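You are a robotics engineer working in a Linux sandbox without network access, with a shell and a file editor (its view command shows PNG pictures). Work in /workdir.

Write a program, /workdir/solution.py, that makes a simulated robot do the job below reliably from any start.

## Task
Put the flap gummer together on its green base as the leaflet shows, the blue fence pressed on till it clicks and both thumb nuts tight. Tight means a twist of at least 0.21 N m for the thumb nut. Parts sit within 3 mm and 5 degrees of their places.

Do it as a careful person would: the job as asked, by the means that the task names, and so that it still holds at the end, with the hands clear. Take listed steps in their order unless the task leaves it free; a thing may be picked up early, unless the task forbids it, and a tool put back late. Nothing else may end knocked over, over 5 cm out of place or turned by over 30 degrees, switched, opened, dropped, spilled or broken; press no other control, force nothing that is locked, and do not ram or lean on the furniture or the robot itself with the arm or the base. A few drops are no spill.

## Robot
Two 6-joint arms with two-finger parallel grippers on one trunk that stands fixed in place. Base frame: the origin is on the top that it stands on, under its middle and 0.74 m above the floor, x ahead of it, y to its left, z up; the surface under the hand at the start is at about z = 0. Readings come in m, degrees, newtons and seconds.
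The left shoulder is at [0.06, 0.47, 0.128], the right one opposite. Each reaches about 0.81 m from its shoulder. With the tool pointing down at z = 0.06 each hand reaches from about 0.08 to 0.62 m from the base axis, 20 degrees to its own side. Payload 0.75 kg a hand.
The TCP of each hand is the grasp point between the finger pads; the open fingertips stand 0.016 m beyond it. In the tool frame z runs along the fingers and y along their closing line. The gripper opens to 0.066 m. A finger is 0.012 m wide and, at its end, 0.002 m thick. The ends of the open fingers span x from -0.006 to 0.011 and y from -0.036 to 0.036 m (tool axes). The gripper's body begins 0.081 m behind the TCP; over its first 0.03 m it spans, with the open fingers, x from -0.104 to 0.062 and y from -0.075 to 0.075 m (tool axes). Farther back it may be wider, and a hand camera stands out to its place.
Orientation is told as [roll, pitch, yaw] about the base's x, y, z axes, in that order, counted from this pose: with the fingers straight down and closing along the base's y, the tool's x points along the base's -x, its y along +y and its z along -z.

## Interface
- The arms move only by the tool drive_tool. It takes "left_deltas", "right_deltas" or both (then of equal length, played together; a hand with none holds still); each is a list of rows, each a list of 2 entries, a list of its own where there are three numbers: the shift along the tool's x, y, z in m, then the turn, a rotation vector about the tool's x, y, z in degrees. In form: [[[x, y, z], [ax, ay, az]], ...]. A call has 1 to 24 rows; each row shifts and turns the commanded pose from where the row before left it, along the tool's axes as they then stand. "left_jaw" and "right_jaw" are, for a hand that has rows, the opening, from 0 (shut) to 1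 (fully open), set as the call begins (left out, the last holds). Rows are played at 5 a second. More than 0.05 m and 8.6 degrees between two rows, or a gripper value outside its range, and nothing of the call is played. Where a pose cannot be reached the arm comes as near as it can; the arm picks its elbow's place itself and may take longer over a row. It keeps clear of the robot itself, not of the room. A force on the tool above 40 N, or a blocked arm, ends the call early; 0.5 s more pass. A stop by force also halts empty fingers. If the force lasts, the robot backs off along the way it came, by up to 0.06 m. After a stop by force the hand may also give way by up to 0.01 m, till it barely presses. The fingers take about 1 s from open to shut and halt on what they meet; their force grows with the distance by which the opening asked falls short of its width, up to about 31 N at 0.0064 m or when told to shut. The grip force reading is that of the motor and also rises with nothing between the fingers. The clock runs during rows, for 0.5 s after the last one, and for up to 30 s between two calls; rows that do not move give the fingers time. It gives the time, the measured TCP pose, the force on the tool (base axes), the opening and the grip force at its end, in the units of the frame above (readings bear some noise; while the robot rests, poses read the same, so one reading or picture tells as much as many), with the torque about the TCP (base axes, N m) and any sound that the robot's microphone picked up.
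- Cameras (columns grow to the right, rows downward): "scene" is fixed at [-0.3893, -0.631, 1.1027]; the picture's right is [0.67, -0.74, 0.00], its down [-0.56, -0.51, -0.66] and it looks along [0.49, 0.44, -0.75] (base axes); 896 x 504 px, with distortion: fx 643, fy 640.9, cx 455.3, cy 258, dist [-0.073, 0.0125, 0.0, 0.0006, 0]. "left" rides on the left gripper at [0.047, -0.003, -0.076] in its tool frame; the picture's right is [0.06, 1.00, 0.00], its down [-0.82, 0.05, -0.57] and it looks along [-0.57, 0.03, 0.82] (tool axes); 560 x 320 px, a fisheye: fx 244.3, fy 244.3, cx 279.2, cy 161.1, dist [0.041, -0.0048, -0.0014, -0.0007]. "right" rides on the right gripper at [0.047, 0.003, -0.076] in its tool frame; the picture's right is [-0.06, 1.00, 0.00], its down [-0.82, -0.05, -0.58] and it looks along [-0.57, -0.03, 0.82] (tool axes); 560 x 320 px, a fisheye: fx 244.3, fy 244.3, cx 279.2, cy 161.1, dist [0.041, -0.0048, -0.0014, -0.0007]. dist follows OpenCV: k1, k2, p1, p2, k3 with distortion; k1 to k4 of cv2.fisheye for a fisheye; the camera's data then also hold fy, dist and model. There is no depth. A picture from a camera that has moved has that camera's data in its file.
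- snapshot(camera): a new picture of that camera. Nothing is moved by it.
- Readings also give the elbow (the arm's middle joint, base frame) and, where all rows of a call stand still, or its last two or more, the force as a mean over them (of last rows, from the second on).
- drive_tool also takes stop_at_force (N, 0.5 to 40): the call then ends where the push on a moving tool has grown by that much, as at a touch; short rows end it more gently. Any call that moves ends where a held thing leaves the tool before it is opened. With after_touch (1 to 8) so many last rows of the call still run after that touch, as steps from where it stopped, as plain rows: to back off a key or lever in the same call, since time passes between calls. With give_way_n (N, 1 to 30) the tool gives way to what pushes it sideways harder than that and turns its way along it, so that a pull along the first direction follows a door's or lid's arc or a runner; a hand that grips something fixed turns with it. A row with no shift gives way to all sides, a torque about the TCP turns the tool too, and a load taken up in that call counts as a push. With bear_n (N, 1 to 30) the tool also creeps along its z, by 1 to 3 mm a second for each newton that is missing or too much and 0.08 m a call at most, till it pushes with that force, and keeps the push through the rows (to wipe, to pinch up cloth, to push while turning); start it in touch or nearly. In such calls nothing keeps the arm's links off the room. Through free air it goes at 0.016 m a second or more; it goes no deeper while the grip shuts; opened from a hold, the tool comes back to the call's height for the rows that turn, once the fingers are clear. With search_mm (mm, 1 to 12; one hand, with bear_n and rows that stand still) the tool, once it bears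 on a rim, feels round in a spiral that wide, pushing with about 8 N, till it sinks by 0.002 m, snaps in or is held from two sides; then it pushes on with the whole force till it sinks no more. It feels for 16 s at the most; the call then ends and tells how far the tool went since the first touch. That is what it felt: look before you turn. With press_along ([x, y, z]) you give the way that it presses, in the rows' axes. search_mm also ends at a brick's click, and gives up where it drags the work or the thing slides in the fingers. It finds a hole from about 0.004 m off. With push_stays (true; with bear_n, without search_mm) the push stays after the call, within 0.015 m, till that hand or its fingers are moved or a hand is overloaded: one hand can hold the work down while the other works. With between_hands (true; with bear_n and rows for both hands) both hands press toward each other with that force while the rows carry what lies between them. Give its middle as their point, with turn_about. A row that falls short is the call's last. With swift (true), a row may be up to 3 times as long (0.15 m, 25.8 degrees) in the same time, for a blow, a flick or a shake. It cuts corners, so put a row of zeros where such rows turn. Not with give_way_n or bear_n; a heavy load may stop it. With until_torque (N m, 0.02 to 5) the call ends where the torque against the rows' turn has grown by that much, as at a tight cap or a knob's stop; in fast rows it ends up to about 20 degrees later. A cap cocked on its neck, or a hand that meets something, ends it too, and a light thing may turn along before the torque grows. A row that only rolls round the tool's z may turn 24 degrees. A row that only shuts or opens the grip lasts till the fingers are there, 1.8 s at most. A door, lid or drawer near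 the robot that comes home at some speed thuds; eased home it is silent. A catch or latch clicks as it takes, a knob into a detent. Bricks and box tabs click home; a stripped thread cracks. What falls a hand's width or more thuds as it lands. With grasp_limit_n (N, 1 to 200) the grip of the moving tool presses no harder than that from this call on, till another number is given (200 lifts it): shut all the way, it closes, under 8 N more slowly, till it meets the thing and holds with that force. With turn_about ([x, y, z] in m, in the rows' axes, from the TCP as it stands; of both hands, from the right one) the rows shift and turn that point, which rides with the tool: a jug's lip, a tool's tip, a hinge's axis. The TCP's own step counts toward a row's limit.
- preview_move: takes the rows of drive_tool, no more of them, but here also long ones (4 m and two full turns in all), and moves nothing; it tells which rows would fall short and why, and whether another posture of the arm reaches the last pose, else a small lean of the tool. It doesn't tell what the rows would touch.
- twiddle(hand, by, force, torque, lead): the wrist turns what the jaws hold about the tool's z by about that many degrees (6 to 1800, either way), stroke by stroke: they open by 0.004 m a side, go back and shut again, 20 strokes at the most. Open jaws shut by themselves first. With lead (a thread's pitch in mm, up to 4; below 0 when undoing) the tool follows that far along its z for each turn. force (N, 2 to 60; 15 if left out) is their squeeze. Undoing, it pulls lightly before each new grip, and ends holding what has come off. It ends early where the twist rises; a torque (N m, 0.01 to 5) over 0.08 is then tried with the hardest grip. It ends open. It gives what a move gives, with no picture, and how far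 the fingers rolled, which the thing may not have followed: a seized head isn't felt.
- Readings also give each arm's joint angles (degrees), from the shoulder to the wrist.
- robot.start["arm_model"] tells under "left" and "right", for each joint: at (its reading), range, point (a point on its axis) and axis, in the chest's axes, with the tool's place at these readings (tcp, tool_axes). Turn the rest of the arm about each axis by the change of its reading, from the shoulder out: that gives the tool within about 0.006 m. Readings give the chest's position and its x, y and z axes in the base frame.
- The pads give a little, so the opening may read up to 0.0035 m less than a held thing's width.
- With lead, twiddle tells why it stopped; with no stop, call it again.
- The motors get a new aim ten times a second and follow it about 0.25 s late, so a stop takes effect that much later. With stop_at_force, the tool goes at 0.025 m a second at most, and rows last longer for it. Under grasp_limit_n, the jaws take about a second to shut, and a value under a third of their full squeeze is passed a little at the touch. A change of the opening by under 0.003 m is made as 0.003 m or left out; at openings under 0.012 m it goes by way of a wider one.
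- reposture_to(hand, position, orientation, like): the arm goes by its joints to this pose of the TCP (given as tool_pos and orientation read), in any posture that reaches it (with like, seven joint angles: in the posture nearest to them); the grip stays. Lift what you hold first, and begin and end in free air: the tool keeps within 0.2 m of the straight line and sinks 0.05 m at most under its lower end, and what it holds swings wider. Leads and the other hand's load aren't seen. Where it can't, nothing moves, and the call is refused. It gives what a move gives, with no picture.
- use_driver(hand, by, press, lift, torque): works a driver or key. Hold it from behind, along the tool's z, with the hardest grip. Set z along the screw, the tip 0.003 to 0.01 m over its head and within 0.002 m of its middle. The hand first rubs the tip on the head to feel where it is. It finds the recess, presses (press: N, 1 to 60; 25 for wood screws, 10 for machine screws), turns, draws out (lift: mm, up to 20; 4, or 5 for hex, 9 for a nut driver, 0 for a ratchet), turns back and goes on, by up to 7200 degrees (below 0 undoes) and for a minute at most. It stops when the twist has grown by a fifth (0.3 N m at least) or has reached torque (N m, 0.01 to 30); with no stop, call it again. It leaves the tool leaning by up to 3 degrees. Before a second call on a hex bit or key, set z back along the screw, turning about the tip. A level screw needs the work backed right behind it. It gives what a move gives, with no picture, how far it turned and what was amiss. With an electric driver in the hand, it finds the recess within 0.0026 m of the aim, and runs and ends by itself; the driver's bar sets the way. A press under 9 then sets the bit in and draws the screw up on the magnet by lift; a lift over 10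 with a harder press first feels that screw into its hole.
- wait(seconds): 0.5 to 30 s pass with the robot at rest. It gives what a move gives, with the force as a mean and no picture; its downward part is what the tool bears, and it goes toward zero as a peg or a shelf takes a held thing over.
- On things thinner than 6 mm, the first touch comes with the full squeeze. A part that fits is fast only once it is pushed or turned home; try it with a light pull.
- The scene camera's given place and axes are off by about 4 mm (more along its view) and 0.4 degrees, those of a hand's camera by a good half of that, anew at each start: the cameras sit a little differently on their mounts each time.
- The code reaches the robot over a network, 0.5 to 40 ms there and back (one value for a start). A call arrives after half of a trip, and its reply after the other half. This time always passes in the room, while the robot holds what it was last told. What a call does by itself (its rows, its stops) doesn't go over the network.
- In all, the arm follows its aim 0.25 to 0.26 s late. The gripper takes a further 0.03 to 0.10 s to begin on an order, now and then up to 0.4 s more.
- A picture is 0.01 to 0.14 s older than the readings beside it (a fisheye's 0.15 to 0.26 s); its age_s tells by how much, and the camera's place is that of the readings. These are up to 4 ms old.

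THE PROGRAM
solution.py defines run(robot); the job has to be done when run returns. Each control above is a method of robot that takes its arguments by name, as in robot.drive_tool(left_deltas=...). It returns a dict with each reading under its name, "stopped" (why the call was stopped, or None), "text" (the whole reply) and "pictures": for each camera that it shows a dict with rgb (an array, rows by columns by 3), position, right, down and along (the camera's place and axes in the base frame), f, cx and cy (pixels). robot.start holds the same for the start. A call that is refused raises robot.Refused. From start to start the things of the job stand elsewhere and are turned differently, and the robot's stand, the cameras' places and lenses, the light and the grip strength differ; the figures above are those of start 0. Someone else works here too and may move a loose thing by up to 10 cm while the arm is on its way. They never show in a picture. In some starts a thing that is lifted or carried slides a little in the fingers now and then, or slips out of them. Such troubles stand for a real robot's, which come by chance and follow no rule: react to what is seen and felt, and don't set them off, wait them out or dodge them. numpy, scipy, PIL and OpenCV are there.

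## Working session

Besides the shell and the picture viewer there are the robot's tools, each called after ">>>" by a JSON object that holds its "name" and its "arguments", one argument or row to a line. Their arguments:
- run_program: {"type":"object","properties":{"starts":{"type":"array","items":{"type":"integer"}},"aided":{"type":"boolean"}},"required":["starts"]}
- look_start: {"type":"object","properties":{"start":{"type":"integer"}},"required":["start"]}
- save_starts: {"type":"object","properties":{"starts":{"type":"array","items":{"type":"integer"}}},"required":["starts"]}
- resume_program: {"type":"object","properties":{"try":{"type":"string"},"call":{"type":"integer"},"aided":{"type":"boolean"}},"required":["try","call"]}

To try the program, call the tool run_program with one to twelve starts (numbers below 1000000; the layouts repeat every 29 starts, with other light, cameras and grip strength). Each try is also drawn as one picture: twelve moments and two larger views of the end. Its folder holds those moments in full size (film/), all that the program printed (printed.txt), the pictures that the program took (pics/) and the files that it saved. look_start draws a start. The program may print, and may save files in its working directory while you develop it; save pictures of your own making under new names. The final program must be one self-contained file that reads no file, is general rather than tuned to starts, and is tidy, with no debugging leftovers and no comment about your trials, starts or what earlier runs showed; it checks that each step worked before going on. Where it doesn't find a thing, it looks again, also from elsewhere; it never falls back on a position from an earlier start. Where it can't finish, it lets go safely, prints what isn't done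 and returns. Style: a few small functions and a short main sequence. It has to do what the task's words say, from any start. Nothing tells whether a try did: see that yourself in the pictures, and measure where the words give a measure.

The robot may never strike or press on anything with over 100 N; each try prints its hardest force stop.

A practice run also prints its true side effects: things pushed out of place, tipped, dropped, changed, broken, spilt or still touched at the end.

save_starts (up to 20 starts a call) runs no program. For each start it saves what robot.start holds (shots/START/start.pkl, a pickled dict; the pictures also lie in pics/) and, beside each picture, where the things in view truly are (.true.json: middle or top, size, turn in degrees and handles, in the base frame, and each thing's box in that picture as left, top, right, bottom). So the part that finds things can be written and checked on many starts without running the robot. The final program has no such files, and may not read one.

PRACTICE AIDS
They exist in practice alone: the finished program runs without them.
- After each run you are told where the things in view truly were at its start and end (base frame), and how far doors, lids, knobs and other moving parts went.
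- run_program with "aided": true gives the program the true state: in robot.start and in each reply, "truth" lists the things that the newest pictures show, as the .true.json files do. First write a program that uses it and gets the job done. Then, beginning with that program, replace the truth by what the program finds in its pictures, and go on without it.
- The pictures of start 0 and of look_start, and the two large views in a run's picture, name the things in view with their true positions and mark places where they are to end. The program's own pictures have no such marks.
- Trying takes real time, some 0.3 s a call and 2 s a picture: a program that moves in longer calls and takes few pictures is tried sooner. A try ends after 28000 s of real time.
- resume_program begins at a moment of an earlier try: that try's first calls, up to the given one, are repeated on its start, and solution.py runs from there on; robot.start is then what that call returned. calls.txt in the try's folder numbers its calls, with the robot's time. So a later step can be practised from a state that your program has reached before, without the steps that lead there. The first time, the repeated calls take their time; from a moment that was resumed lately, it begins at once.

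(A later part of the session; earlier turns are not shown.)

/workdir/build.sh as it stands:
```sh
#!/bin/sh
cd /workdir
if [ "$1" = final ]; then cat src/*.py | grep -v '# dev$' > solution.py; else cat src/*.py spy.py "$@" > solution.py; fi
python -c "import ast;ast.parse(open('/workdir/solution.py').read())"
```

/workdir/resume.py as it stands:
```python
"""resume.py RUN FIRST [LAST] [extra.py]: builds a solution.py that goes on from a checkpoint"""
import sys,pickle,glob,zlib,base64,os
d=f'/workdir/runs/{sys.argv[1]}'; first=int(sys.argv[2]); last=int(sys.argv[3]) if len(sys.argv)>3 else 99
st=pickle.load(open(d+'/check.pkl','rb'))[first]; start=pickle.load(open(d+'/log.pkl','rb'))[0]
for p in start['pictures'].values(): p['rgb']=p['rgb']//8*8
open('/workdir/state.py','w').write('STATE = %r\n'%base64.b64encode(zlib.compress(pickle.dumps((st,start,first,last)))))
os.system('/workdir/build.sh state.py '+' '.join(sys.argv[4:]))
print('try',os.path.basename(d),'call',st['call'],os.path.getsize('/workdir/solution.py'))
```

```bash
cd /workdir && cat src/d_arm.py; cat spy.py
```

```text
# ---------------------------------------------------------------- arms

STILL = [[0, 0, 0], [0, 0, 0]]
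LIMITS = {'left': np.array([[-75.7, -40, 20, -85, 15, -168], [64.7, 79, 160, 85, 123, 168]]) * DEG,
          'right': np.array([[-64.7, -40, 20, -85, 15, -168], [75.7, 79, 160, 85, 123, 168]]) * DEG}
LEVERS = np.array([0.45, 0.45, 0.3, 0.2, 0.2, 0.14])


def hand_balls():
    """Balls that fill the shut hand, with some room to spare round its body: x, y, z, radius and the finger's side."""
    balls = [(x, y, -84, 19, 0) for x in (-7, 7) for y in np.linspace(-63, 63, 8)]
    balls += [(x, y, -101, 18, 0) for x in (-68, -83, -98) for y in (-11, 11)]
    balls += [(52, 0, -82, 15, 0), (40, 0, -98, 22, 0), (-5, 0, -114, 42, 0), (-85, 0, -122, 36, 0)]
    balls += [(0, 0, z, 42, 0) for z in (-150, -185, -220)]
    for z in (14.5, 11, 6, 0, -8, -18, -30, -43, -58):
        t = min((16 - z) / 61, 1.1)
        r = max(0.4 + 11 * t, 1.2)
        balls += [(x, s * (4 * t + r), z, r, s) for x in np.linspace(r - 4 - 16 * t, 10 + 16 * t - r, 3) for s in BOTH]
    return np.array(balls) * [MM, MM, MM, MM, 1]


HAND = hand_balls()


def about(axis, angles):
    """Rotation matrices about the y (1) or z (2) axis."""
    R = np.zeros(np.shape(angles) + (3, 3))
    i, j = (axis + 1) % 3, (axis + 2) % 3
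    R[..., axis, axis] = 1
    R[..., i, i] = R[..., j, j] = np.cos(angles)
    R[..., j, i] = np.sin(angles)
    R[..., i, j] = -R[..., j, i]
    return R


class Linkage:
    """An arm's geometry. Its six angles: swivel, upper arm from upright, elbow, forearm roll, wrist, hand roll."""

    def __init__(self, start, side):
        model = start['arm_model'][side]
        chain = np.array([model['point'][1], model['point'][3], model['point'][5], model['tcp']])
        self.shoulder = chain[0] + start['chest position']
        self.upper, self.fore, self.hand = norm(np.diff(chain, axis=0), axis=1)

    def joints(self, q):
        """Elbow, wrist and the forearm's axes."""
        swivel = about(2, q[..., 0])
        forearm = swivel @ about(1, q[..., 1] + q[..., 2])
        elbow = self.shoulder + self.upper * (swivel @ about(1, q[..., 1]))[..., 2]
        return elbow, elbow + self.fore * forearm[..., 2], forearm

    def forward(self, q):
        _, wrist, forearm = self.joints(q)
        T = np.tile(np.eye(4), q.shape[:-1] + (1, 1))
        T[..., :3, :3] = forearm @ about(2, q[..., 3]) @ about(1, q[..., 4]) @ about(2, q[..., 5])
        T[..., :3, 3] = wrist + self.hand * T[..., :3, 2]
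        return T

    def inverse(self, T):
        """Angles for tool poses; out of reach, the elbow comes out straight."""
        x, y, z = np.moveaxis(T[..., :3, 3] - self.hand * T[..., :3, 2] - self.shoulder, -1, 0)
        a, b = self.upper, self.fore
        elbow = np.arccos(np.clip((x * x + y * y + z * z - a * a - b * b) / (2 * a * b), -1, 1))
        upper = np.arctan2(np.hypot(x, y), z) - np.arctan2(b * np.sin(elbow), a + b * np.cos(elbow))
        swivel = np.arctan2(y, x)
        M = (about(2, swivel) @ about(1, upper + elbow)).swapaxes(-1, -2) @ T[..., :3, :3]
        return np.stack([swivel, upper, elbow, np.arctan2(M[..., 1, 2], M[..., 0, 2]),
                         np.arccos(np.clip(M[..., 2, 2], -1, 1)), np.arctan2(M[..., 2, 1], -M[..., 2, 0])], -1)

    def clearance(self, q, width, things, load=np.zeros((0, 3)), most=0.04):
        """The least gap to some things in each posture, for the arm and the points of a load in its hand."""
        tool, (elbow, wrist, _) = self.forward(q), self.joints(q)
        hand = np.vstack([HAND, np.pad(load, ((0, 0), (0, 2)))])
        local = hand[:, :3] + np.multiply.outer(width, np.outer(hand[:, 4], [0, 0.5, 0]))
        corner = self.shoulder + (about(2, q[:, 0]) @ about(1, q[:, 1] - 0.2))[..., 2] * 0.3
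        links = [corner, *(elbow + (wrist - elbow) * t for t in np.linspace(0, 0.85, 6))]
        balls = np.concatenate([local @ tool[:, :3, :3].swapaxes(1, 2) + tool[:, None, :3, 3], np.stack(links, 1)], 1)
        return clearance(balls, np.r_[hand[:, 3], [0.055] * len(links)], things, most)


def camera_pose(picture):
    u, _, v = np.linalg.svd(np.array([picture['right'], picture['down'], picture['along']]).T)
    T = pose(picture['position'])
    T[:3, :3] = u @ v
    return T


class Arm(Linkage):
    """One arm. The motors' angles are in read; q and tool are what they truly stand for."""

    def __init__(self, robot, side):
        super().__init__(robot.start, side)
        self.robot, self.side = robot, side
        self.offsets, self.sightings, self.postures, self.setbacks = np.zeros(7), [], [], []
        self.take(robot.start)
        self.command, self.adrift, self.learned = self.read, True, np.zeros((2, 6))
        self.part = self.held = self.grip = self.span = None
        self.sounds, self.haven = [], self.q
        picture = robot.start['pictures'][side]
        self.mount = inv(self.tool) @ camera_pose(picture)
        view = View(picture, self.mount)
        fingers = fit_pose(view, [(finger_shape(self.width), np.eye(4))], spread(3, 0.12))
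        self.mount = inv(fingers.pose) @ self.mount
        self.window = View(picture, self.mount, [(finger_shape(self.width), np.eye(4))])
        self.openness = np.minimum(cv2.distanceTransform(np.pad(self.window.clear, 1).astype(np.uint8), cv2.DIST_L2, 3) / 25, 1)

    def take(self, reply):
        turn = Rotation.from_euler('xyz', reply[self.side + '_orientation'], degrees=True).as_rotvec()
        self.read = self.inverse(pose(reply[self.side + '_tool_pos'], turn) @ DOWN)
        self.push, self.twist = reply[self.side + '_contact_force'][2], reply[self.side + '_wrist_torque'][2]
        self.width, self.reply = reply[self.side + '_width'], reply

    def error(self, q, offsets=None):
        """How far the joints are from their readings: a constant part, and a sag that grows with the reach."""
        offsets = self.offsets if offsets is None else offsets
        error = q * 0 + offsets[:6]
        error[..., 1] += offsets[6] * (np.sin(q[..., 1]) - 0.4)
        return error

    @property
    def q(self):
        return self.read + self.error(self.read)

    @property
    def tool(self):
        return self.forward(self.q)

    def room(self, q):
        """How far each joint is from the end of its range."""
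        read, (low, high) = q - self.error(q), LIMITS[self.side]
        return np.minimum(read - low, high - read)

    def allows(self, q):
        return self.room(q).min(-1) > 0

    def setback(self, what):
        """A trouble for which the present posture may be to blame, so that others are preferred from now on."""
        self.setbacks.append(self.q)
        return Trouble(what)

    def call(self, control, **arguments):
        """Use one of the robot's controls; gives why it stopped short, if it did."""
        try:
            self.take(getattr(self.robot, control)(**arguments))
        except self.robot.Refused as refusal:
            raise Trouble(f'{control} was refused: {refusal}')
        self.sounds.append(self.reply.get('heard') or '')
        return self.reply['stopped'] or next((text for name, text in self.reply.items() if 'out of reach' in name), None)

    def drive(self, rows, **options):
        why = self.call('drive_tool', **{self.side + '_deltas': rows}, **options)
        if why or 'bear_n' in options:
            self.reset()
        return why

    def reset(self):
        """Set the motors' aim anew to where the arm stands: a stop or a search leaves it at some unknown place."""
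        down = np.clip((self.inverse(raised(self.tool, -2 * MM)) - self.q) / (0.05 * DEG), -1, 1)
        self.command, self.adrift = self.read + self.lead(self.q, down * np.clip(0.3 + self.push / 10, 0, 1)), True
        aim = self.forward(self.command)
        turn = Rotation.from_matrix((aim @ DOWN)[:3, :3]).as_euler('xyz', degrees=True)
        with suppress(Trouble):
            self.adrift = bool(self.call('reposture_to', hand=self.side, position=aim[:3, 3].tolist(),
                                         orientation=turn.tolist(), like=self.reply[self.side + '_joint angles']))

    def heard(self, sound):
        return any(sound in text for text in self.sounds)

    def rows(self, aims):
        """Rows for drive_tool that lead the motors by the joints through some angles."""
        path = [self.command]
        for aim in aims:
            line = self.forward(np.linspace(path[-1], aim, 21))
            d = vector(inv(line[:-1]) @ line[1:]) * 20
            count = max(norm(d[:, :3], axis=1).max() / 0.042, norm(d[:, 3:], axis=1).max() / (8.2 * DEG))
            path += list(np.linspace(path[-1], aim, int(count) + 2)[1:])
        poses = self.forward(np.array(path))
        return [[d[:3].tolist(), (d[3:] / DEG).tolist()] for d in (vector(inv(a) @ b) for a, b in zip(poses, poses[1:]))]

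    def play(self, aims=(), hold=0, jaw=None, **options):
        """Aim the motors at these angles in turn, then stand for some rows."""
        rows = self.rows(aims) + [STILL] * hold
        if jaw is not None:
            options[self.side + '_jaw'] = float(min(jaw / 0.066, 1))
        for first in range(0, len(rows), 24):
            if why := self.drive(rows[first:first + 24], **options):
                raise (Trouble if 'held thing' in why else self.setback)(f'the {self.side} arm stopped: {why}')
        self.command = aims[-1] if len(aims) else self.command
        if abs(self.command - self.read).max() > 6 * DEG:
            self.reset()
            raise self.setback(f'the {self.side} arm did not get where it was sent')

    def lead(self, q, way):
        """How far a motor's aim has to be ahead of its joint: against the load, and against friction on its way."""
        upper, fore = np.sin(q[..., 1, None]), np.sin(q[..., 1, None] + q[..., 2, None])
        load = [0, 0.49, 0.12, 0, 0, 0] - upper * [0, 0.95, 0, 0, 0, 0] - fore * [0, 1.08, 0.77, 0, 0, 0]
        friction = [0.24, 0.4, 0.48, 0.12, 0.17, 0.28] + abs(upper) * [0, 0.53, 0, 0, 0, 0]
        return load * DEG + self.learned[0] + way * np.maximum(friction * DEG + self.learned[1], 0)

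    def steer(self, postures, learn=False, **options):
        """Take the joints through some postures; in free air, learn from how short of the last one they end."""
        q = np.vstack([self.q, *postures])
        way = np.clip(np.diff(q, axis=0) * len(postures) / (0.05 * DEG), -1, 1)
        self.play(q[1:] - self.error(q[1:]) + self.lead(q[1:], way), **options)
        short = np.clip(q[-1] - self.q, -0.4 * DEG, 0.4 * DEG)
        if learn and not self.adrift:
            self.learned = np.clip(self.learned + 0.15 * np.array([short, short * way[-1]]), -0.5 * DEG, 0.5 * DEG)

    def glide(self, T, pace=8 * MM, learn=True, **options):
        """Go gently and straight to a pose."""
        d = vector(inv(self.tool) @ T)
        count = int(max(norm(d[:3]), norm(d[3:]) * 0.15) / pace) + 1
        q = self.inverse(np.array([self.tool @ step(d * k) for k in np.linspace(0, 1, count + 1)]))
        if (self.room(q[-1]) < np.array([-0.6, -2, -7, -20, -2, -6]) * DEG).any() or abs(np.diff(q, axis=0)).max() > 1:
            raise self.setback(f'the {self.side} arm does not reach')
        self.steer(q[1:], learn, **options)

    def trim(self, goal, held, tolerance):
        """Turn the wrist's joints, which move finest, till a dip would bring a held frame to a goal."""
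        for _ in range(5):
            q, change = self.q, np.zeros(6)
            for _ in range(2):
                frames = self.forward(q + change + np.eye(7, 6, -1) * 1e-4) @ held
                misses = vector(inv(goal) @ frames)[:, [0, 1, 2, 5]] * [1, 1, 1, 0.06]
                slopes = (misses[1:] - misses[0]).T / 1e-4 * [0, 1, 0, 1, 1, 1]
                change -= np.linalg.solve(slopes.T @ slopes + np.eye(6) * 1e-4, slopes.T @ misses[0])
            change[1] = 0
            say('      trim', (change / DEG).round(2), (slopes @ change / MM).round(1))  # dev
            if norm((slopes @ change)[[0, 1, 3]]) < tolerance:
                break
            self.steer([q + np.clip(change, -2 * DEG, 2 * DEG)], learn=True, hold=1)

    def dip(self, depth, learn=False):
        """Lower the hand by the upper arm alone, which adds no error to the side."""
        turn = depth / norm(self.tool[:2, 3] - self.shoulder[:2]) * np.eye(6)[1]
        self.steer(np.linspace(self.q, self.q + turn, int(abs(depth) / (4 * MM)) + 2)[1:], learn)

    def roll(self, angle, pace, **options):
        """Roll the hand to an angle, pace degrees a row; gives why it stopped short, if it did."""
        turn = (angle - self.command[5]) / DEG
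        count = int(abs(turn) / pace) + 1
        self.command = np.r_[self.command[:5], angle]
        return self.drive([[[0, 0, 0], [0, 0, turn / count]]] * count + [STILL], **options)

    def bear(self, force, rows, **options):
        """Press straight down, going as far as that takes it."""
        below = self.inverse(raised(self.tool, -0.02))
        way = unit(apply(inv(self.forward(self.read)), self.forward(below - self.error(below))[:3, 3]))
        self.drive([STILL] * rows, bear_n=force, press_along=way.tolist(), **options)
        say('      bear', force, options, brief(self.reply, self.side), 'ADRIFT' * self.adrift)  # dev

    def look(self):
        picture = self.robot.snapshot(camera=self.side)['pictures'][self.side]
        return View(picture, self.tool @ self.mount, [(finger_shape(self.width), self.tool)])

    def note(self, view, fit):
        """Keep a sighting of the base, in place of any from much the same posture."""
        slopes = vector(inv(fit.pose) @ self.forward(self.q + np.eye(6) * 1e-4) @ inv(self.tool) @ fit.pose).T / 1e-4
        noise = inv(fit.information + np.eye(6) * 100) + slopes @ slopes.T * (0.2 * DEG) ** 2 + np.eye(6) * 1e-7
        self.sightings = [s for s in self.sightings if abs(s[0] - self.read).max() > 0.1]
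        self.sightings.append((self.read, inv(self.tool) @ fit.pose, inv(np.linalg.cholesky(noise))))

    def misses(self, offsets, base):
        """How badly offsets and a pose of the base explain the sightings, in standard deviations."""
        prior = offsets / np.array([1.5, 1.5, 1.5, 2.5, 2.5, 2.5, 1]) / DEG
        if not self.sightings:
            return prior
        read, seen, weight = map(np.array, zip(*self.sightings))
        misses = np.einsum('nij,nj->ni', weight, vector(inv(self.forward(read + self.error(read, offsets)) @ seen) @ base))
        return np.r_[prior, (misses / (1 + (misses ** 2).sum(1, keepdims=True) / 30) ** 0.25).ravel()]


def calibrate(arms, base):
    """Fit both arms' joint offsets and the base's place to all sightings of the base; gives that place."""
    def misses(x):
        return np.concatenate([arm.misses(own, flat(x[0], x[1], 0, x[2])) for arm, own in zip(arms, x[3:].reshape(2, -1))])

    x = least_squares(misses, np.r_[base[:2, 3], heading(base), arms[0].offsets, arms[1].offsets], x_scale=0.01, max_nfev=10).x
    arms[0].offsets, arms[1].offsets = x[3:].reshape(2, -1)
    return flat(x[0], x[1], 0, x[2])

# ---- development only: logs every call
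import os as _os, resource as _res, pickle as _pickle, time as _time, traceback as _tb, io as _io, zlib as _zlib, base64 as _b64
np.set_printoptions(suppress=True, linewidth=200)
SPY = None
STATE = None
CHECK = {}
def say(*items):
    out = []
    for it in items:
        if isinstance(it, np.ndarray) and it.shape == (4, 4):
            v = vector(it); out.append('[%.1f %.1f %.1f | %.1f %.1f %.1f]' % (*(v[:3] / MM), *(v[3:] / DEG)))
        else: out.append(str(it))
    print('%4d' % (len(SPY.log) + SPY.first if SPY else 0), *out)
def brief(r, side):
    extra = {k: v for k, v in r.items() if v is not None and not k.startswith(('chest', 'left', 'right')) and k not in ('text', 't', 'truth', 'pictures')}
    return 'F %s %s' % (r[side + '_contact_force'], extra or '')
STEPS = [*((fill, seat) for seat in LEAFLET), *((tighten, seat) for seat in LEAFLET if seat.kind is NUT)]
def checkpoint(bench, seat, work):
    if SPY is None: return
    r = bench.room
    CHECK[STEPS.index((work, seat))] = dict(call=len(SPY.log) + SPY.first, base=bench.base, lost={k.name: v for k, v in bench.lost.items()},
        parts=[(p.kind.name, p.pose, LEAFLET.index(p.seat) if p.seat else None) for p in bench.parts],
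        arms=[{k: getattr(a, k).copy() if hasattr(getattr(a, k), 'copy') else getattr(a, k) for k in ('offsets', 'sightings', 'command', 'adrift', 'learned', 'mount', 'read', 'width')} for a in bench.arms],
        bare=np.packbits(r.bare), known=np.packbits(r.known), corner=r.corner, sheets=[t.pose for t in r.leaflets])
def restore(robot, st, start):
    robot.start = dict(start, **{k: v for k, v in robot.start.items() if k not in ('pictures', 'arm_model')})
    now = robot.start; robot.start = start
    b = Bench(robot); robot.start = now; r = b.room
    b.base, b.headroom = st['base'], 0.035
    KN = {k.name: k for k in KINDS}
    for name, T, seat in st['parts']:
        b.parts.append(Part(KN[name], T)); b.parts[-1].seat = None if seat is None else LEAFLET[seat]; b.parts[-1].stray = False
    for a, d in zip(b.arms, st['arms']):
        a.take(now); a.__dict__.update(d)
    n = r.bare.size
    r.bare = np.unpackbits(st['bare'])[:n].reshape(r.bare.shape) > 0; r.known = np.unpackbits(st['known'])[:n].reshape(r.bare.shape) > 0
    r.corner = st['corner']; r.erase([])
    walls = Shape(box(0, 1000, -3000, 1000, -1000, 2000, 'table'), box(-3000, 1000, 0, 1000, -1000, 2000, 'table'))
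    r.leaflets = [Thing(STAND, T) for T in st['sheets']]
    r.things = [*r.robot, Thing(walls, flat(*r.corner)), *r.leaflets]
    return b
class Spy:
    def __init__(s, robot):
        s.robot, s.start, s.Refused, s.log, s.first = robot, robot.start, robot.Refused, [], 0
    def keep(s, entry):
        s.log.append(None)
        with open('/tmp/spy_%d.part' % _os.getpid(), 'ab') as f: _pickle.dump(entry, f)
    def __getattr__(s, name):
        def call(**kw):
            try:
                r = getattr(s.robot, name)(**kw)
            except s.Refused as e:
                s.keep((name, kw, 'refused: %s' % e)); print('REFUSED', name, e); raise
            s.keep((name, kw, r))
            if r.get('stopped') or any('sound' in k or 'heard' in k for k in r): say('!!', name, brief(r, kw.get('hand') or ('left' if 'left_deltas' in kw else 'right')))
            return r
        return call
FITS = []
_fit_pose = fit_pose
def fit_pose(view, bodies, doubt, around=(), coarse=True):
    fit = _fit_pose(view, bodies, doubt, around, coarse)
    if SPY is not None and view.fisheye:
        import sys
        names = {id(k.shape): k.name for k in (*KINDS, BASE)}; names.update({id(k.shape): 'tipped%d' % i for i, k in enumerate(TIPPED)})
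        pack = lambda bs: [(names.get(id(s)), T) for s, T in bs]
        f = sys._getframe(1); who = [f.f_code.co_name, f.f_back.f_code.co_name]
        FITS.append(dict(n=getattr(view, 'n', 0), who=who, camera=view.pose, tool=view.hiding[0][1] if view.hiding else None, bodies=pack(bodies), around=pack(around), doubt=doubt, coarse=coarse, pose=fit.pose, share=fit.share, count=fit.count))
    return fit
_look = Arm.look
def _look2(self):
    v = _look(self); v.n = len(SPY.log) if SPY else 0
    return v
Arm.look = _look2
_run = run
def run(robot):
    global SPY
    SPY = Spy(robot); start = robot.start
    try:
        if STATE:
            st, start, first, last = _pickle.loads(_zlib.decompress(_b64.b64decode(STATE))); SPY.first = st['call']
            resumed(restore(SPY, st, start), first, last)
        else:
            _run(SPY)
    except Exception:
        print(_tb.format_exc())
    finally:
        print(' ' * 1500 + 'cpu', round(_time.process_time()), 'calls', len(SPY.log), 'peak MB', _res.getrusage(_res.RUSAGE_SELF).ru_maxrss // 1024)
        with open('/tmp/spy_%d.part' % _os.getpid(), 'rb') as f: SPY.log = [_pickle.load(f) for _ in SPY.log]
        _os.remove('/tmp/spy_%d.part' % _os.getpid())
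        _pickle.dump((start, SPY.log), open('log.pkl', 'wb')); _pickle.dump(CHECK, open('check.pkl', 'wb')); _pickle.dump(FITS, open('fits.pkl', 'wb'))
def resumed(bench, first, last):
    for work, seat in STEPS[first:last]:
        insist(bench, work, seat)
    stand_back(bench)
```

```bash
cd /workdir && grep -n -v -E '^ *[0-9]+ +(trim|lowered|bear|base|held|follow|opened|over|dipped|check|width|grasp|caught|centre|pushed)' runs/051_start130/printed.txt | cut -c1-220 | tail -70; cat bad.sh seg.sh show.py afterslip.py
```

```text
2:  92 offsets [ 0.7  0.3 -0.  -0.5  0.4  0.9 -0.1]
3:  92 offsets [ 0.2 -0.4  0.5 -0.2 -1.5  0.8 -0.2]
4:  92 gumming roller [149.8 311.9 18.1 | -0.2 -0.2 -96.2]
5:  92 rubber roller [621.6 245.1 18.1 | -0.1 1.1 7.8]
6:  92 paste pan [123.9 101.3 0.1 | 0.0 0.0 105.4]
7:  92 feed board [307.1 467.5 3.1 | 0.0 0.0 114.0]
8:  92 delivery board [538.6 357.5 -0.0 | 0.0 0.0 29.7]
9:  92 tie bar [435.6 164.8 0.0 | 0.0 0.0 114.2]
16:  92 paper fence [101.7 -134.3 0.0 | 0.0 0.0 40.9]
17:  92 thumb nut [364.4 -207.3 0.0 | 0.0 0.0 0.1]
18:  92 thumb nut [172.3 -67.8 0.0 | 0.0 0.0 -0.3]
19:  92 roller rest [282.3 283.4 0.0 | 0.0 0.0 90.9]
20:  92 MOVE paste pan left score -18.3 relay grip [-49.0 5.2 23.0 | -10.2 10.2 89.6] from [123.9 101.3 0.1 | 0.0 0.0 105.4] to [165.1 124.3 0.0 | -0.0 -0.0 -100.8]
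33: 114 MOVE paste pan left score -2.1 seat grip [27.0 0.0 29.0 | 0.0 0.0 0.0] from [164.8 124.6 -0.5 | -0.0 -0.0 -100.8] to [314.1 -0.5 12.0 | 0.0 0.0 90.2]
59: 142 MOVE bearing block right score -5.8 relay grip [20.0 0.0 41.1 | 0.0 6.0 0.0] from [396.2 -289.2 0.0 | 0.0 0.0 122.3] to [172.7 4.6 0.0 | 0.0 0.0 40.3]
72: 166 MOVE bearing block left score -1.7 seat grip [5.8 0.0 41.0 | -20.4 -0.0 178.8] from [172.4 4.8 1.1 | 0.0 0.0 40.4] to [313.0 73.7 12.0 | 0.0 0.0 0.3]
105: 205 MOVE bearing block right score -1.7 seat grip [5.8 0.0 41.0 | -20.4 -0.0 178.8] from [302.3 -270.4 0.0 | 0.0 0.0 7.0] to [313.6 -70.3 12.0 | 0.0 0.0 0.3]
132: 238 MOVE gumming roller left score -2.1 seat grip [6.9 0.0 13.2 | 0.0 -6.0 0.0] from [149.8 311.9 18.1 | -0.2 -0.2 -96.2] to [313.3 1.2 43.5 | 0.0 0.0 -89.7]
166: 273 MOVE feed board left score -0.0 seat grip [-3.0 0.0 18.0 | 0.0 0.0 180.0] from [307.1 467.5 3.1 | 0.0 0.0 114.0] to [253.6 1.1 52.0 | 0.0 0.0 90.2]
190: 300 MOVE delivery board left score -0.5 seat grip [4.0 0.0 18.1 | 0.0 6.0 0.0] from [538.6 357.5 -0.0 | 0.0 0.0 29.7] to [373.6 1.5 52.0 | 0.0 0.0 90.3]
212: 326 MOVE paper fence right score -9.0 relay grip [-1.9 0.0 21.9 | 0.0 -27.0 0.0] from [101.7 -134.3 0.0 | 0.0 0.0 40.9] to [164.3 123.8 0.0 | 0.0 0.0 123.6]
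225: 350 MOVE paper fence left score -0.5 seat grip [-3.0 0.0 20.0 | 0.0 0.0 180.0] from [164.6 124.4 0.4 | 0.0 0.0 123.5] to [252.6 59.4 62.0 | 0.0 0.0 0.3]
245: 374 !! drive_tool F [-0.2, 0.4, 11.3] {'heard': 'snap'}
250: 380 MOVE bearing block right score -4.7 relay grip [14.1 0.0 41.7 | 9.4 0.0 179.8] from [487.7 -152.9 0.5 | 0.0 0.0 36.2] to [172.8 44.2 0.0 | 0.0 0.0 -8.7]
259: 396 !! drive_tool F [0.9, 1.7, 0.4] {'stopped': 'stopped in row 11 (right hand): the held thing left the tool; the commanded pose is now the measured one', 'stopped in row 11 (right hand)': 'the held thing left the 
260:the right arm stopped: stopped in row 11 (right hand): the held thing left the tool; the commanded pose is now the measured one
261: 424 MOVE bearing block left score -9.3 seat grip [23.2 0.0 40.2 | 0.0 27.0 0.0] from [511.4 -23.6 0.2 | 0.0 0.0 107.2] to [311.9 74.1 48.5 | 0.0 0.0 0.4]
290: 460 MOVE bearing block* right score -10.9 relay grip [5.2 0.0 41.0 | 0.0 13.0 0.0] from [491.8 -146.1 0.0 | 0.0 0.0 95.3] to [428.3 -194.0 17.6 | 68.0 -51.3 88.6]
291: 465    attitudes [0.0, 0.0, 0.0]
294:the bearing block is not where it was
295: 475 MOVE bearing block* right score -22.1 relay grip [-5.4 0.0 41.7 | 0.0 -48.0 0.0] from [535.5 -186.1 0.1 | 0.0 0.0 -2.2] to [163.1 163.6 0.0 | 0.0 0.0 108.0]
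296: 478    attitudes [0.0, 0.0, 0.0]
301:the bearing block is not where it was
302:no hand can take the bearing block
303:no hand can take the bearing block
304: 561 MOVE bearing block* left score -2.1 relay grip [8.8 0.0 38.4 | 0.0 41.0 0.0] from [287.0 -0.7 62.5 | 0.0 0.0 84.5] to [417.2 351.4 18.2 | -99.3 -43.5 -99.3]
305: 566    attitudes [0.0, 0.0, 0.0]
308:the bearing block is not where it was
309:no hand can take the bearing block
310:giving up on the bearing block; not done: fill bearing block, fill rubber roller, fill bearing cap, fill bearing cap, fill tie bar, fill thumb nut, fill thumb nut, tighten thumb nut, tighten thumb nut
311:                                                                                                                                                                                                                        
#!/bin/sh
# only the lines of ins.py that show something out of the ordinary
python /workdir/ins.py "$@" | python -c "
import sys,re
for l in sys.stdin:
    l=l.rstrip()
    odd=l.startswith('==') or '***' in l or l.count(' S ')>2 or l.count(' d(')>1 or l.count('| base')>1 or 'WIDE' in l or 'rake' in l or l.count('^')>4 or (' fenc ' in l and 'seat' in l and 'snap' not in l) or re.search(r' -[1-9]\d\.\d (seat|relay)',l) or ('tigh' in l and 'slip' in l) or ('seat' in l and '| base' not in l)
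    if odd: print(l[:260])
"
#!/bin/sh
awk -v a=$2 -v b=$3 '($1+0>=a && $1+0<=b) || ($1+0==0 && p) {print; p=1; next} {p=0}' /workdir/runs/$1/printed.txt | grep -v "${4:-trim\|follow\|!!\| bear \|  base }" | sed "s/{'stopped': 'stopped in row [0-9]* ([a-z]* hand): \([^;]*\);.*/\1/; s/{.*since the first touch/{/" | cut -c1-170
from dev import *
SH={k.name:k.shape for k in (*KINDS,BASE)}; SH.update({'tipped%d'%i:k.shape for i,k in enumerate(TIPPED)})
class Run:
    def __init__(s,run):
        d=f'/workdir/runs/{run}'; s.start,s.log=pickle.load(open(d+'/log.pkl','rb')); s.fits=pickle.load(open(d+'/fits.pkl','rb'))
    def at(s,n): return [f for f in s.fits if f['n']==n]
    def view(s,n):
        name,kw,r=s.log[n-1]; side=kw['camera']; f=s.at(n)[0]
        w=next(l[2][side+'_width'] for l in s.log[n-2::-1] if isinstance(l[2],dict) and side+'_width' in l[2])
        v=View(r['pictures'][side],f['camera'],[(finger_shape(w),f['tool'])]); v.tool=f['tool']; v.truth=r.get('truth'); v.width=w; return v
    def bodies(s,f,key='bodies',fitted=False):
        M=f['pose']@inv(f['bodies'][0][1]) if fitted else np.eye(4)
        return [(SH[n],M@T) for n,T in f[key]]
    def refit(s,f,v=None):
        return fit_pose(v or s.view(f['n']),s.bodies(f),f['doubt'],s.bodies(f,'around'),f['coarse'])
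    def picture(s,n,k=2.5,refit=False):
        v=s.view(n); best={}
        for f in s.at(n):
            if refit:
                g=s.refit(f,v); print(n,f['who'],f['bodies'][0][0],'%.2f %d -> %.2f %d'%(f['share'],f['count'],g.share,g.count),(vector(inv(f['pose'])@g.pose)*[1e3,1e3,1e3,57.3,57.3,57.3]).round(1)); f=dict(f,pose=g.pose,share=g.share)
            key=f['bodies'][0][0]
            if key not in best or f['share']>best[key]['share']+.1: best[key]=f
        im=cv2.resize((200*v.image[...,::-1].clip(0,1.35)**.7).astype(np.uint8),None,fx=k,fy=k,interpolation=cv2.INTER_CUBIC)
        for f,c in zip(best.values(),[(0,0,255),(255,255,0),(255,0,255)]*9):
            for p in (Edges(v,s.bodies(f,fitted=True),s.bodies(f,'around'),gap=2.5,most=3000).pixels+.5)*k-.5: cv2.circle(im,tuple((p*16).round().astype(int)),12,c,-1,cv2.LINE_AA,4)
        im=cv2.rotate(im,cv2.ROTATE_180); cv2.putText(im,str(n),(8,24),0,.8,(0,255,255),2); return im
if __name__=='__main__':
    a=sys.argv[1:]; refit='r' in a; crop='c' in a; a=[x for x in a if x not in 'rc']
    ims=[]
    for x in a:
        if '_' in x: R=Run(x); ck=pickle.load(open(f'/workdir/runs/{x}/check.pkl','rb')); first=0 if 0 in ck or not ck else min(c['call'] for c in ck.values()); continue
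        im=R.picture(int(x)-first,3 if crop else 1.7,refit); ims.append(cv2.resize(im[250:850,480:1200],None,fx=.8,fy=.8) if crop else im)
    mont(ims,'/workdir/v/a.png',3 if crop else 2)
"""afterslip.py RUN STEP CALL X Y [LAST]: goes on just after a slip"""
import sys,pickle,zlib,base64,os
run,first,call,x,y=sys.argv[1],int(sys.argv[2]),int(sys.argv[3]),float(sys.argv[4]),float(sys.argv[5]); last=int(sys.argv[6]) if len(sys.argv)>6 else first+1
d=f'/workdir/runs/{run}'
st=pickle.load(open(d+'/check.pkl','rb'))[first]; start=pickle.load(open(d+'/log.pkl','rb'))[0]; st['call']=call
for p in start['pictures'].values(): p['rgb']=p['rgb']//8*8
open('/workdir/state.py','w').write('STATE = %r\n'%base64.b64encode(zlib.compress(pickle.dumps((st,start,first,last))))+f'''
_resumed = resumed
def resumed(bench, first, last):
    for a in bench.arms: a.take(bench.robot.start); a.reset()
    part = min(bench.loose(STEPS[first][1].kind), key=lambda p: norm(p.middle[:2] - {eval(os.environ.get('FROM','[0,0]'))}))
    part.pose = flat({x}, {y}); bench.forget(part); recover(bench)
    _resumed(bench, first, last)
''')
os.system('/workdir/build.sh state.py'); print('try',run,'call',call)
```

```bash
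cd /workdir && cat slips.py; timeout 550 python slips.py 2>&1 | tail -70
```

```text
import sys,pickle,glob,re,numpy as np
for d in sorted(glob.glob('runs/*/printed.txt')):
    if d.split('/')[1]<(sys.argv[1] if len(sys.argv)>1 else '0'): continue
    txt=open(d).read()
    if 'left the tool' not in txt and 'slipped out' not in txt: continue
    st,log=pickle.load(open(d.replace('printed.txt','log.pkl'),'rb'))
    L=txt.split('\n'); first=int(L[0].split()[0]) if 'base [' not in txt[:3000] and 'offsets' not in txt else 0
    for i,l in enumerate(L):
        if '!!' in l and 'left the tool' in l:
            n=int(l.split()[0]); mv=[x for x in L[:i] if 'MOVE' in x][-1]; w=int([x for x in L[:i] if ' width ' in x][-1].split()[0])
            if n>len(log): continue
            name=re.search(r'MOVE (.*?) (left|right)',mv); side=name[2]; name=name[1]
            r=log[n-1][2]; r0=log[w-1][2]
            def near(r,p): 
                t=[t for t in r.get('truth') or [] if t['name']==name]
                return min(t,key=lambda t:np.linalg.norm(np.array(t['centre'][:2])-p[:2])) if t else None
            p=np.array(r[side+'_tool_pos']); 
            before=[t['centre'] for t in r0['truth'] if t['name']==name]
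            after=[t for t in log[min(n+4,len(log)-1)][2]['truth'] if t['name']==name and min(np.linalg.norm(np.array(t['centre'])-b) for b in before)>0.002]
            print(d.split('/')[1],n,name,'dt %.1f'%(r['t']-r0['t']),'calls',n-w,'from',r0[side+'_tool_pos'],'tool',p,[(t['centre'],t['tilt']) for t in after], r.get('heard'))
016_start12 102 bearing block dt 2.0 calls 1 from [0.4173, -0.0924, 0.0403] tool [ 0.4178 -0.0926  0.0867] [] None
016_start12 402 bearing block dt 2.0 calls 1 from [0.2214, -0.1859, 0.0395] tool [ 0.2206 -0.1867  0.0974] [([0.217, -0.194, 0.018], 0)] None
017_start1 573 thumb nut dt 5.7 calls 3 from [0.1194, -0.1054, 0.0271] tool [ 0.2162 -0.0608  0.0788] [([0.219, -0.048, 0.008], 0)] None
017_start22 121 bearing block dt 1.7 calls 1 from [0.1151, 0.2067, 0.0363] tool [0.1173 0.2068 0.0957] [([0.1, 0.173, 0.018], 0)] None
017_start22 265 feed board dt 4.3 calls 3 from [0.4024, 0.5584, 0.0201] tool [0.394  0.3417 0.1695] [([0.392, 0.386, 0.01], 0)] None
020_start5 68 paste pan dt 1.9 calls 1 from [0.1375, 0.2843, 0.0284] tool [0.1369 0.2838 0.0913] [([0.127, 0.287, 0.011], 0)] None
023_start15 584 tie bar dt 4.2 calls 3 from [0.4672, 0.1518, 0.016] tool [0.4165 0.1515 0.1637] [([0.453, 0.162, 0.005], 0)] None
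025_start21 471 rubber roller dt 1.6 calls 1 from [0.6055, 0.4306, 0.0255] tool [0.6051 0.4307 0.0764] [([0.623, 0.428, 0.018], 55)] None
025_start23 234 gumming roller dt 1.5 calls 1 from [0.3146, 0.2266, 0.0308] tool [0.3129 0.2271 0.0798] [([0.313, 0.228, 0.019], 23)] None
025_start24 406 bearing block dt 4.9 calls 4 from [0.1887, -0.0055, 0.0418] tool [0.3102 0.093  0.1935] [([0.256, 0.021, 0.09], 90)] None
025_start25 109 paste pan dt 1.7 calls 1 from [0.4325, 0.2483, 0.0297] tool [0.433  0.2486 0.0899] [([0.435, 0.238, 0.011], 0)] None
025_start25 367 bearing block dt 1.9 calls 1 from [0.4398, 0.0232, 0.0458] tool [0.4402 0.0227 0.091 ] [([0.455, 0.034, 0.018], 0)] None
037_start65 485 rubber roller dt 1.8 calls 1 from [0.1344, 0.0073, 0.0254] tool [0.1352 0.0063 0.0863] [([0.122, 0.002, 0.018], 39)] None
037_start65 657 thumb nut dt 1.6 calls 1 from [0.4695, -0.1855, 0.0202] tool [ 0.4706 -0.1852  0.076 ] [] None
037_start69 132 paste pan dt 7.5 calls 4 from [0.4073, 0.4584, 0.027] tool [0.3113 0.0185 0.1214] [([0.306, 0.054, 0.028], 7)] thud
037_start69 430 bearing block dt 6.2 calls 4 from [0.3986, -0.1429, 0.0405] tool [ 0.1965 -0.0008  0.0952] [([0.171, 0.004, 0.018], 0)] None
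037_start69 519 rubber roller dt 1.7 calls 1 from [0.6325, 0.3599, 0.0276] tool [0.6337 0.3595 0.0908] [([0.655, 0.369, 0.018], 75)] None
038_start70 680 thumb nut dt 1.9 calls 1 from [0.4131, -0.067, 0.0158] tool [ 0.4126 -0.067   0.0768] [] None
038_start71 198 gumming roller dt 1.9 calls 1 from [0.1137, 0.2052, 0.0279] tool [0.115  0.2063 0.086 ] [([0.087, 0.199, 0.019], 74)] None
038_start71 603 tie bar dt 2.1 calls 1 from [0.4532, 0.1912, 0.0174] tool [0.453  0.1906 0.0797] [] None
038_start72 181 bearing block dt 1.8 calls 1 from [0.1568, 0.0234, 0.0429] tool [0.1579 0.022  0.0948] [([0.156, 0.028, 0.018], 0)] None
038_start77 259 feed board dt 6.8 calls 4 from [0.4004, 0.5214, 0.0207] tool [0.3028 0.1923 0.1815] [([0.341, 0.226, 0.013], 4)] None
038_start77 416 bearing block dt 5.9 calls 4 from [0.1915, 0.0271, 0.0383] tool [0.2432 0.0902 0.1721] [([0.198, 0.044, 0.025], 13)] None
038_start82 377 bearing block dt 8.5 calls 6 from [0.4829, -0.202, 0.0389] tool [ 0.1882 -0.0441  0.099 ] [([0.179, -0.042, 0.018], 0)] None
038_start85 241 feed board dt 6.6 calls 4 from [0.6323, 0.3993, 0.0188] tool [0.5492 0.3831 0.2   ] [([0.459, 0.389, 0.006], 175)] thud
043_start87 168 bearing block dt 1.8 calls 1 from [0.1933, -0.214, 0.0388] tool [ 0.1928 -0.2149  0.079 ] [] None
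043_start87 695 tie bar dt 1.6 calls 1 from [0.4974, 0.1034, 0.0191] tool [0.4968 0.1031 0.076 ] [] None
043_start89 237 feed board dt 7.3 calls 4 from [0.346, 0.6643, 0.0189] tool [0.2447 0.2162 0.1284] [([0.141, 0.246, 0.006], 175)] thud
043_start92 594 tie bar dt 1.6 calls 1 from [0.4628, 0.2201, 0.0187] tool [0.4627 0.2204 0.0807] [([0.497, 0.22, 0.013], 120)] None
043_start94 390 bearing block dt 1.8 calls 1 from [0.4112, -0.0904, 0.0451] tool [ 0.4115 -0.0905  0.1074] [([0.402, -0.089, 0.018], 0)] None
Traceback (most recent call last):
  File "/workdir/slips.py", line 6, in <module>
    st,log=pickle.load(open(d.replace('printed.txt','log.pkl'),'rb'))
                       ~~~~^^^^^^^^^^^^^^^^^^^^^^^^^^^^^^^^^^^^^^^^^
FileNotFoundError: [Errno 2] No such file or directory: 'runs/048_start102/log.pkl'
```

```bash
cd /workdir && cp -r src src_old13 && cat ed.py && cat mktip.sh tip.py 2>/dev/null | head -80; cat dev.py | head -60; cat why.py
```

```text
def sub(f,a,b):
    f='/workdir/src/'+[x for x in __import__('os').listdir('/workdir/src') if x.startswith(f)][0] if len(f)==1 else f
    s=open(f).read(); assert s.count(a)==1,(f,a,s.count(a)); open(f,'w').write(s.replace(a,b))
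#!/bin/sh
python - "$3" <<'F'
import sys
open('/workdir/tip_x.py','w').write(open('/workdir/tip.py').read().replace('%s',sys.argv[1],1))
F
python resume.py $1 $2 $2 tip_x.py
import os
TIPS = %s
_resumed = resumed
def resumed(bench, first, last):
    for name, turn in TIPS:
        kind = {k.name: k for k in KINDS}[name]
        for _ in range(3):
            try:
                moves = []
                for part in [p for p in bench.loose(kind) if p.kind is kind and not p.stray][:2]:
                    things = bench.obstacles(part)
                    spots, scores = free_spots(bench, kind, things, True)
                    moves.append(relay(bench, part, things, spots @ kind.shape.slanted(tilted(*turn)), scores, 200))
                move = best_of(moves)
                say('TIP', name, turn, move.score)
                if not move.part: break
                pick(bench, move); put_down(bench, move.arm, move.goal)
                bench.forget(move.part); search(bench, kind, bench.lost.pop(kind))
                say('FOUND', [(p.kind.name, kind.attitudes.index(p.kind)) for p in bench.loose(kind)], bench.parts[-1].pose, [(t['centre'], t['tilt']) for t in bench.arms[0].reply.get('truth', []) + bench.arms[1].reply.get('truth', []) if t['name'] == name and t['tilt']])
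                for _ in range(4):
                    part = bench.parts[-1]
                    if part.kind is kind and part.kind.upright is kind: break
                    try:
                        if missing(bench, kind): search(bench, kind, bench.lost.pop(kind)); say('FOUND', kind.attitudes.index(bench.parts[-1].kind), bench.parts[-1].pose); continue
                        move = set_right(bench, part, bench.obstacles(part))
                        say('MOVE right it', move.arm.side, move.score, part.kind.grips[move.grip] @ DOWN, move.goal)
                        pick(bench, move); put_down(bench, move.arm, move.goal)
                        search(bench, kind, bench.lost.pop(kind)); say('FOUND', kind.attitudes.index(bench.parts[-1].kind), bench.parts[-1].pose)
                    except Trouble as t:
                        say(t); recover(bench)
                break
            except Trouble as t:
                say(t); recover(bench)
    stand_back(bench)
"""development helpers"""
import sys,pickle,cv2,numpy as np,glob,json,time
sys.path.insert(0,'/workdir')
from mont import mont
np.set_printoptions(precision=3,suppress=True,linewidth=170)
G={'say':lambda *a:0,'brief':lambda *a:0,'checkpoint':lambda *a:0}
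for f in sorted(glob.glob('/workdir/src/[a-y]_*.py')):
    exec(compile(open(f).read(),f,'exec'),G)
globals().update({k:v for k,v in G.items() if not k.startswith('__')})
def draw(v,items,k=3,crop=None,around=(),im=None,rot=True):
    im=cv2.resize((200*v.image[...,::-1].clip(0,1.35)**.7).astype(np.uint8),None,fx=k,fy=k,interpolation=cv2.INTER_CUBIC)
    uv=Edges(v,items,around,gap=2,most=3000).pixels if items else []
    for p in (np.array(uv)+.5)*k-.5: cv2.circle(im,tuple((p*16).round().astype(int)),12 if k>1.5 else 6,(0,0,255),-1,cv2.LINE_AA,4)
    if crop is not None and len(uv):
        lo=(np.maximum(uv.min(0)-crop,0)*k).astype(int); hi=((uv.max(0)+crop)*k).astype(int); im=im[lo[1]:hi[1],lo[0]:hi[0]]
    return cv2.rotate(im,cv2.ROTATE_180) if rot else im
def tool(r,h):
    T=np.eye(4);T[:3,:3]=Rotation.from_euler('xyz',r[h+'_orientation'],degrees=True).as_matrix();T[:3,3]=r[h+'_tool_pos'];return T@DOWN
def campose(p):
    u,_,v=np.linalg.svd(np.array([p['right'],p['down'],p['along']]).T); T=np.eye(4); T[:3,:3]=u@v; T[:3,3]=p['position']; return T
SV=[0,1,6,12,18,19,20,24,25,13,15,22]
def survey(s): return [l for l in pickle.load(open(f'/workdir/runs/008_start{s}/log.pkl','rb')) if 'pic' in l]
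def start(s): return pickle.load(open(f'/workdir/shots/{s%29}/start.pkl','rb'))
class Fake:
    def __init__(s,st): s.start=st
    def snapshot(s,camera): return {'pictures':{camera:s.pic}}
def replay(arm,l):
    arm.take(l['r']); arm.robot.pic=l['pic']; return arm.look()
KN={k.name:k for k in KINDS}
def true_pose(t):
    k=KN[t['name']]; yaw=t['yaw']*DEG+(np.pi/2 if t['size'][0]<t['size'][1] else 0)
    c=np.array(t['centre']); T=flat(*c,yaw)
    return T@pose(-(k.shape.low+k.shape.high)/2)
def truths(L):
    out={}
    for l in L:
        for t in l['truth'] or []: out[(t['name'],round(t['centre'][0],2),round(t['centre'][1],2))]=t
    return list(out.values())
def calibrated(s):
    base,off=pickle.load(open('/workdir/cal8.pkl','rb'))[s]; rb=Fake(start(s)); arms={h:Arm(rb,h) for h in('left','right')}
    for a,o in zip(arms.values(),off): a.offsets=o[:len(a.offsets)]
    return base,arms
def load(run):
    d=f'/workdir/runs/{run}'; return pickle.load(open(d+'/log.pkl','rb'))
def shots(run,offsets=None):
    """list of (arm side, view, tool, width, call number, truth) for every snapshot of a run"""
    st,log=load(run); rb=Fake(st); arms={h:Arm(rb,h) for h in('left','right')}; out=[]
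    if offsets is not None:
        for a,o in zip(arms.values(),offsets): a.offsets=o
    for n,(name,kw,r) in enumerate(log):
        if name=='snapshot' and kw['camera'] in arms:
            a=arms[kw['camera']]; rb.pic=r['pictures'][a.side]; v=a.look(); v.tool,v.side,v.width,v.n,v.truth=a.tool,a.side,a.width,n+1,r.get('truth'); out.append(v)
        elif isinstance(r,dict) and 'left_width' in r:
            for a in arms.values(): a.take(r)
    return out
def errors(parts,truth,shift=np.zeros(3)):
    out=[]; tr=[t for t in truth if t['name'] in KN]
    for p in parts:
        c=apply(p.pose,(p.shape.low+p.shape.high)/2)
        ts=[t for t in tr if t['name']==p.kind.name]
"""why.py RUN step: why planning is hard"""
import sys,pickle
exec(open('/workdir/solution.py').read())
class R: Refused=Exception
def load(run,k):
    start,log=pickle.load(open(f'/workdir/runs/{run}/log.pkl','rb')); st=pickle.load(open(f'/workdir/runs/{run}/check.pkl','rb'))[k]
    r=R(); r.start=[x[2] for x in log[:st['call']] if x[0]=='drive_tool'][-1]
    return restore(r,st,start),start
def chart(b,name='v/a.png'):
    im=np.dstack([b.room.bare*120+60]*3).astype(np.uint8)
    for t,c in [(t,(0,0,255)) for t in b.room.things]+[(Thing(BASE.shape,b.base),(0,200,0))]+[(p,(255,150,0)) for p in b.lying()]:
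        m=clearance((b.room.cells+0.015*UP)[:,:,None],0,[t])<0.004
        im[m]=(im[m]*.4+np.array(c)*.6)
    im=cv2.resize(im.transpose(1,0,2)[::-1,::-1],None,fx=3,fy=3,interpolation=cv2.INTER_NEAREST); cv2.imwrite(name,im)
if __name__=='__main__':
    b,start=load(sys.argv[1],int(sys.argv[2])); seat=STEPS[int(sys.argv[2])][1]
    print('corner',b.room.corner,'sheets',[(t.pose[:2,3].round(3),round(heading(t.pose)/DEG)) for t in b.room.things[len(b.room.robot)+1:]])
    for part in b.loose(seat.kind):
        say(part.kind.name,part.pose)
        things=b.obstacles(part)
        for arm in b.arms:
            f=lambda th:(picking(arm,part.kind,part.pose[None],th)+part.kind.merit).max()
            print(arm.side,(arm.offsets/DEG).round(1),'all %.1f none %.1f'%(f(things),f(things[:1])))
            if np.isfinite(f(things[:1])):
              for i,t in enumerate(things[1:]):
                s=f([things[0],t])
                if s<f(things[:1])-1: print('   blocked by',i,getattr(getattr(t,'kind',None),'name',None),t.pose[:3,3].round(3),'%.1f'%s)
    chart(b)
```

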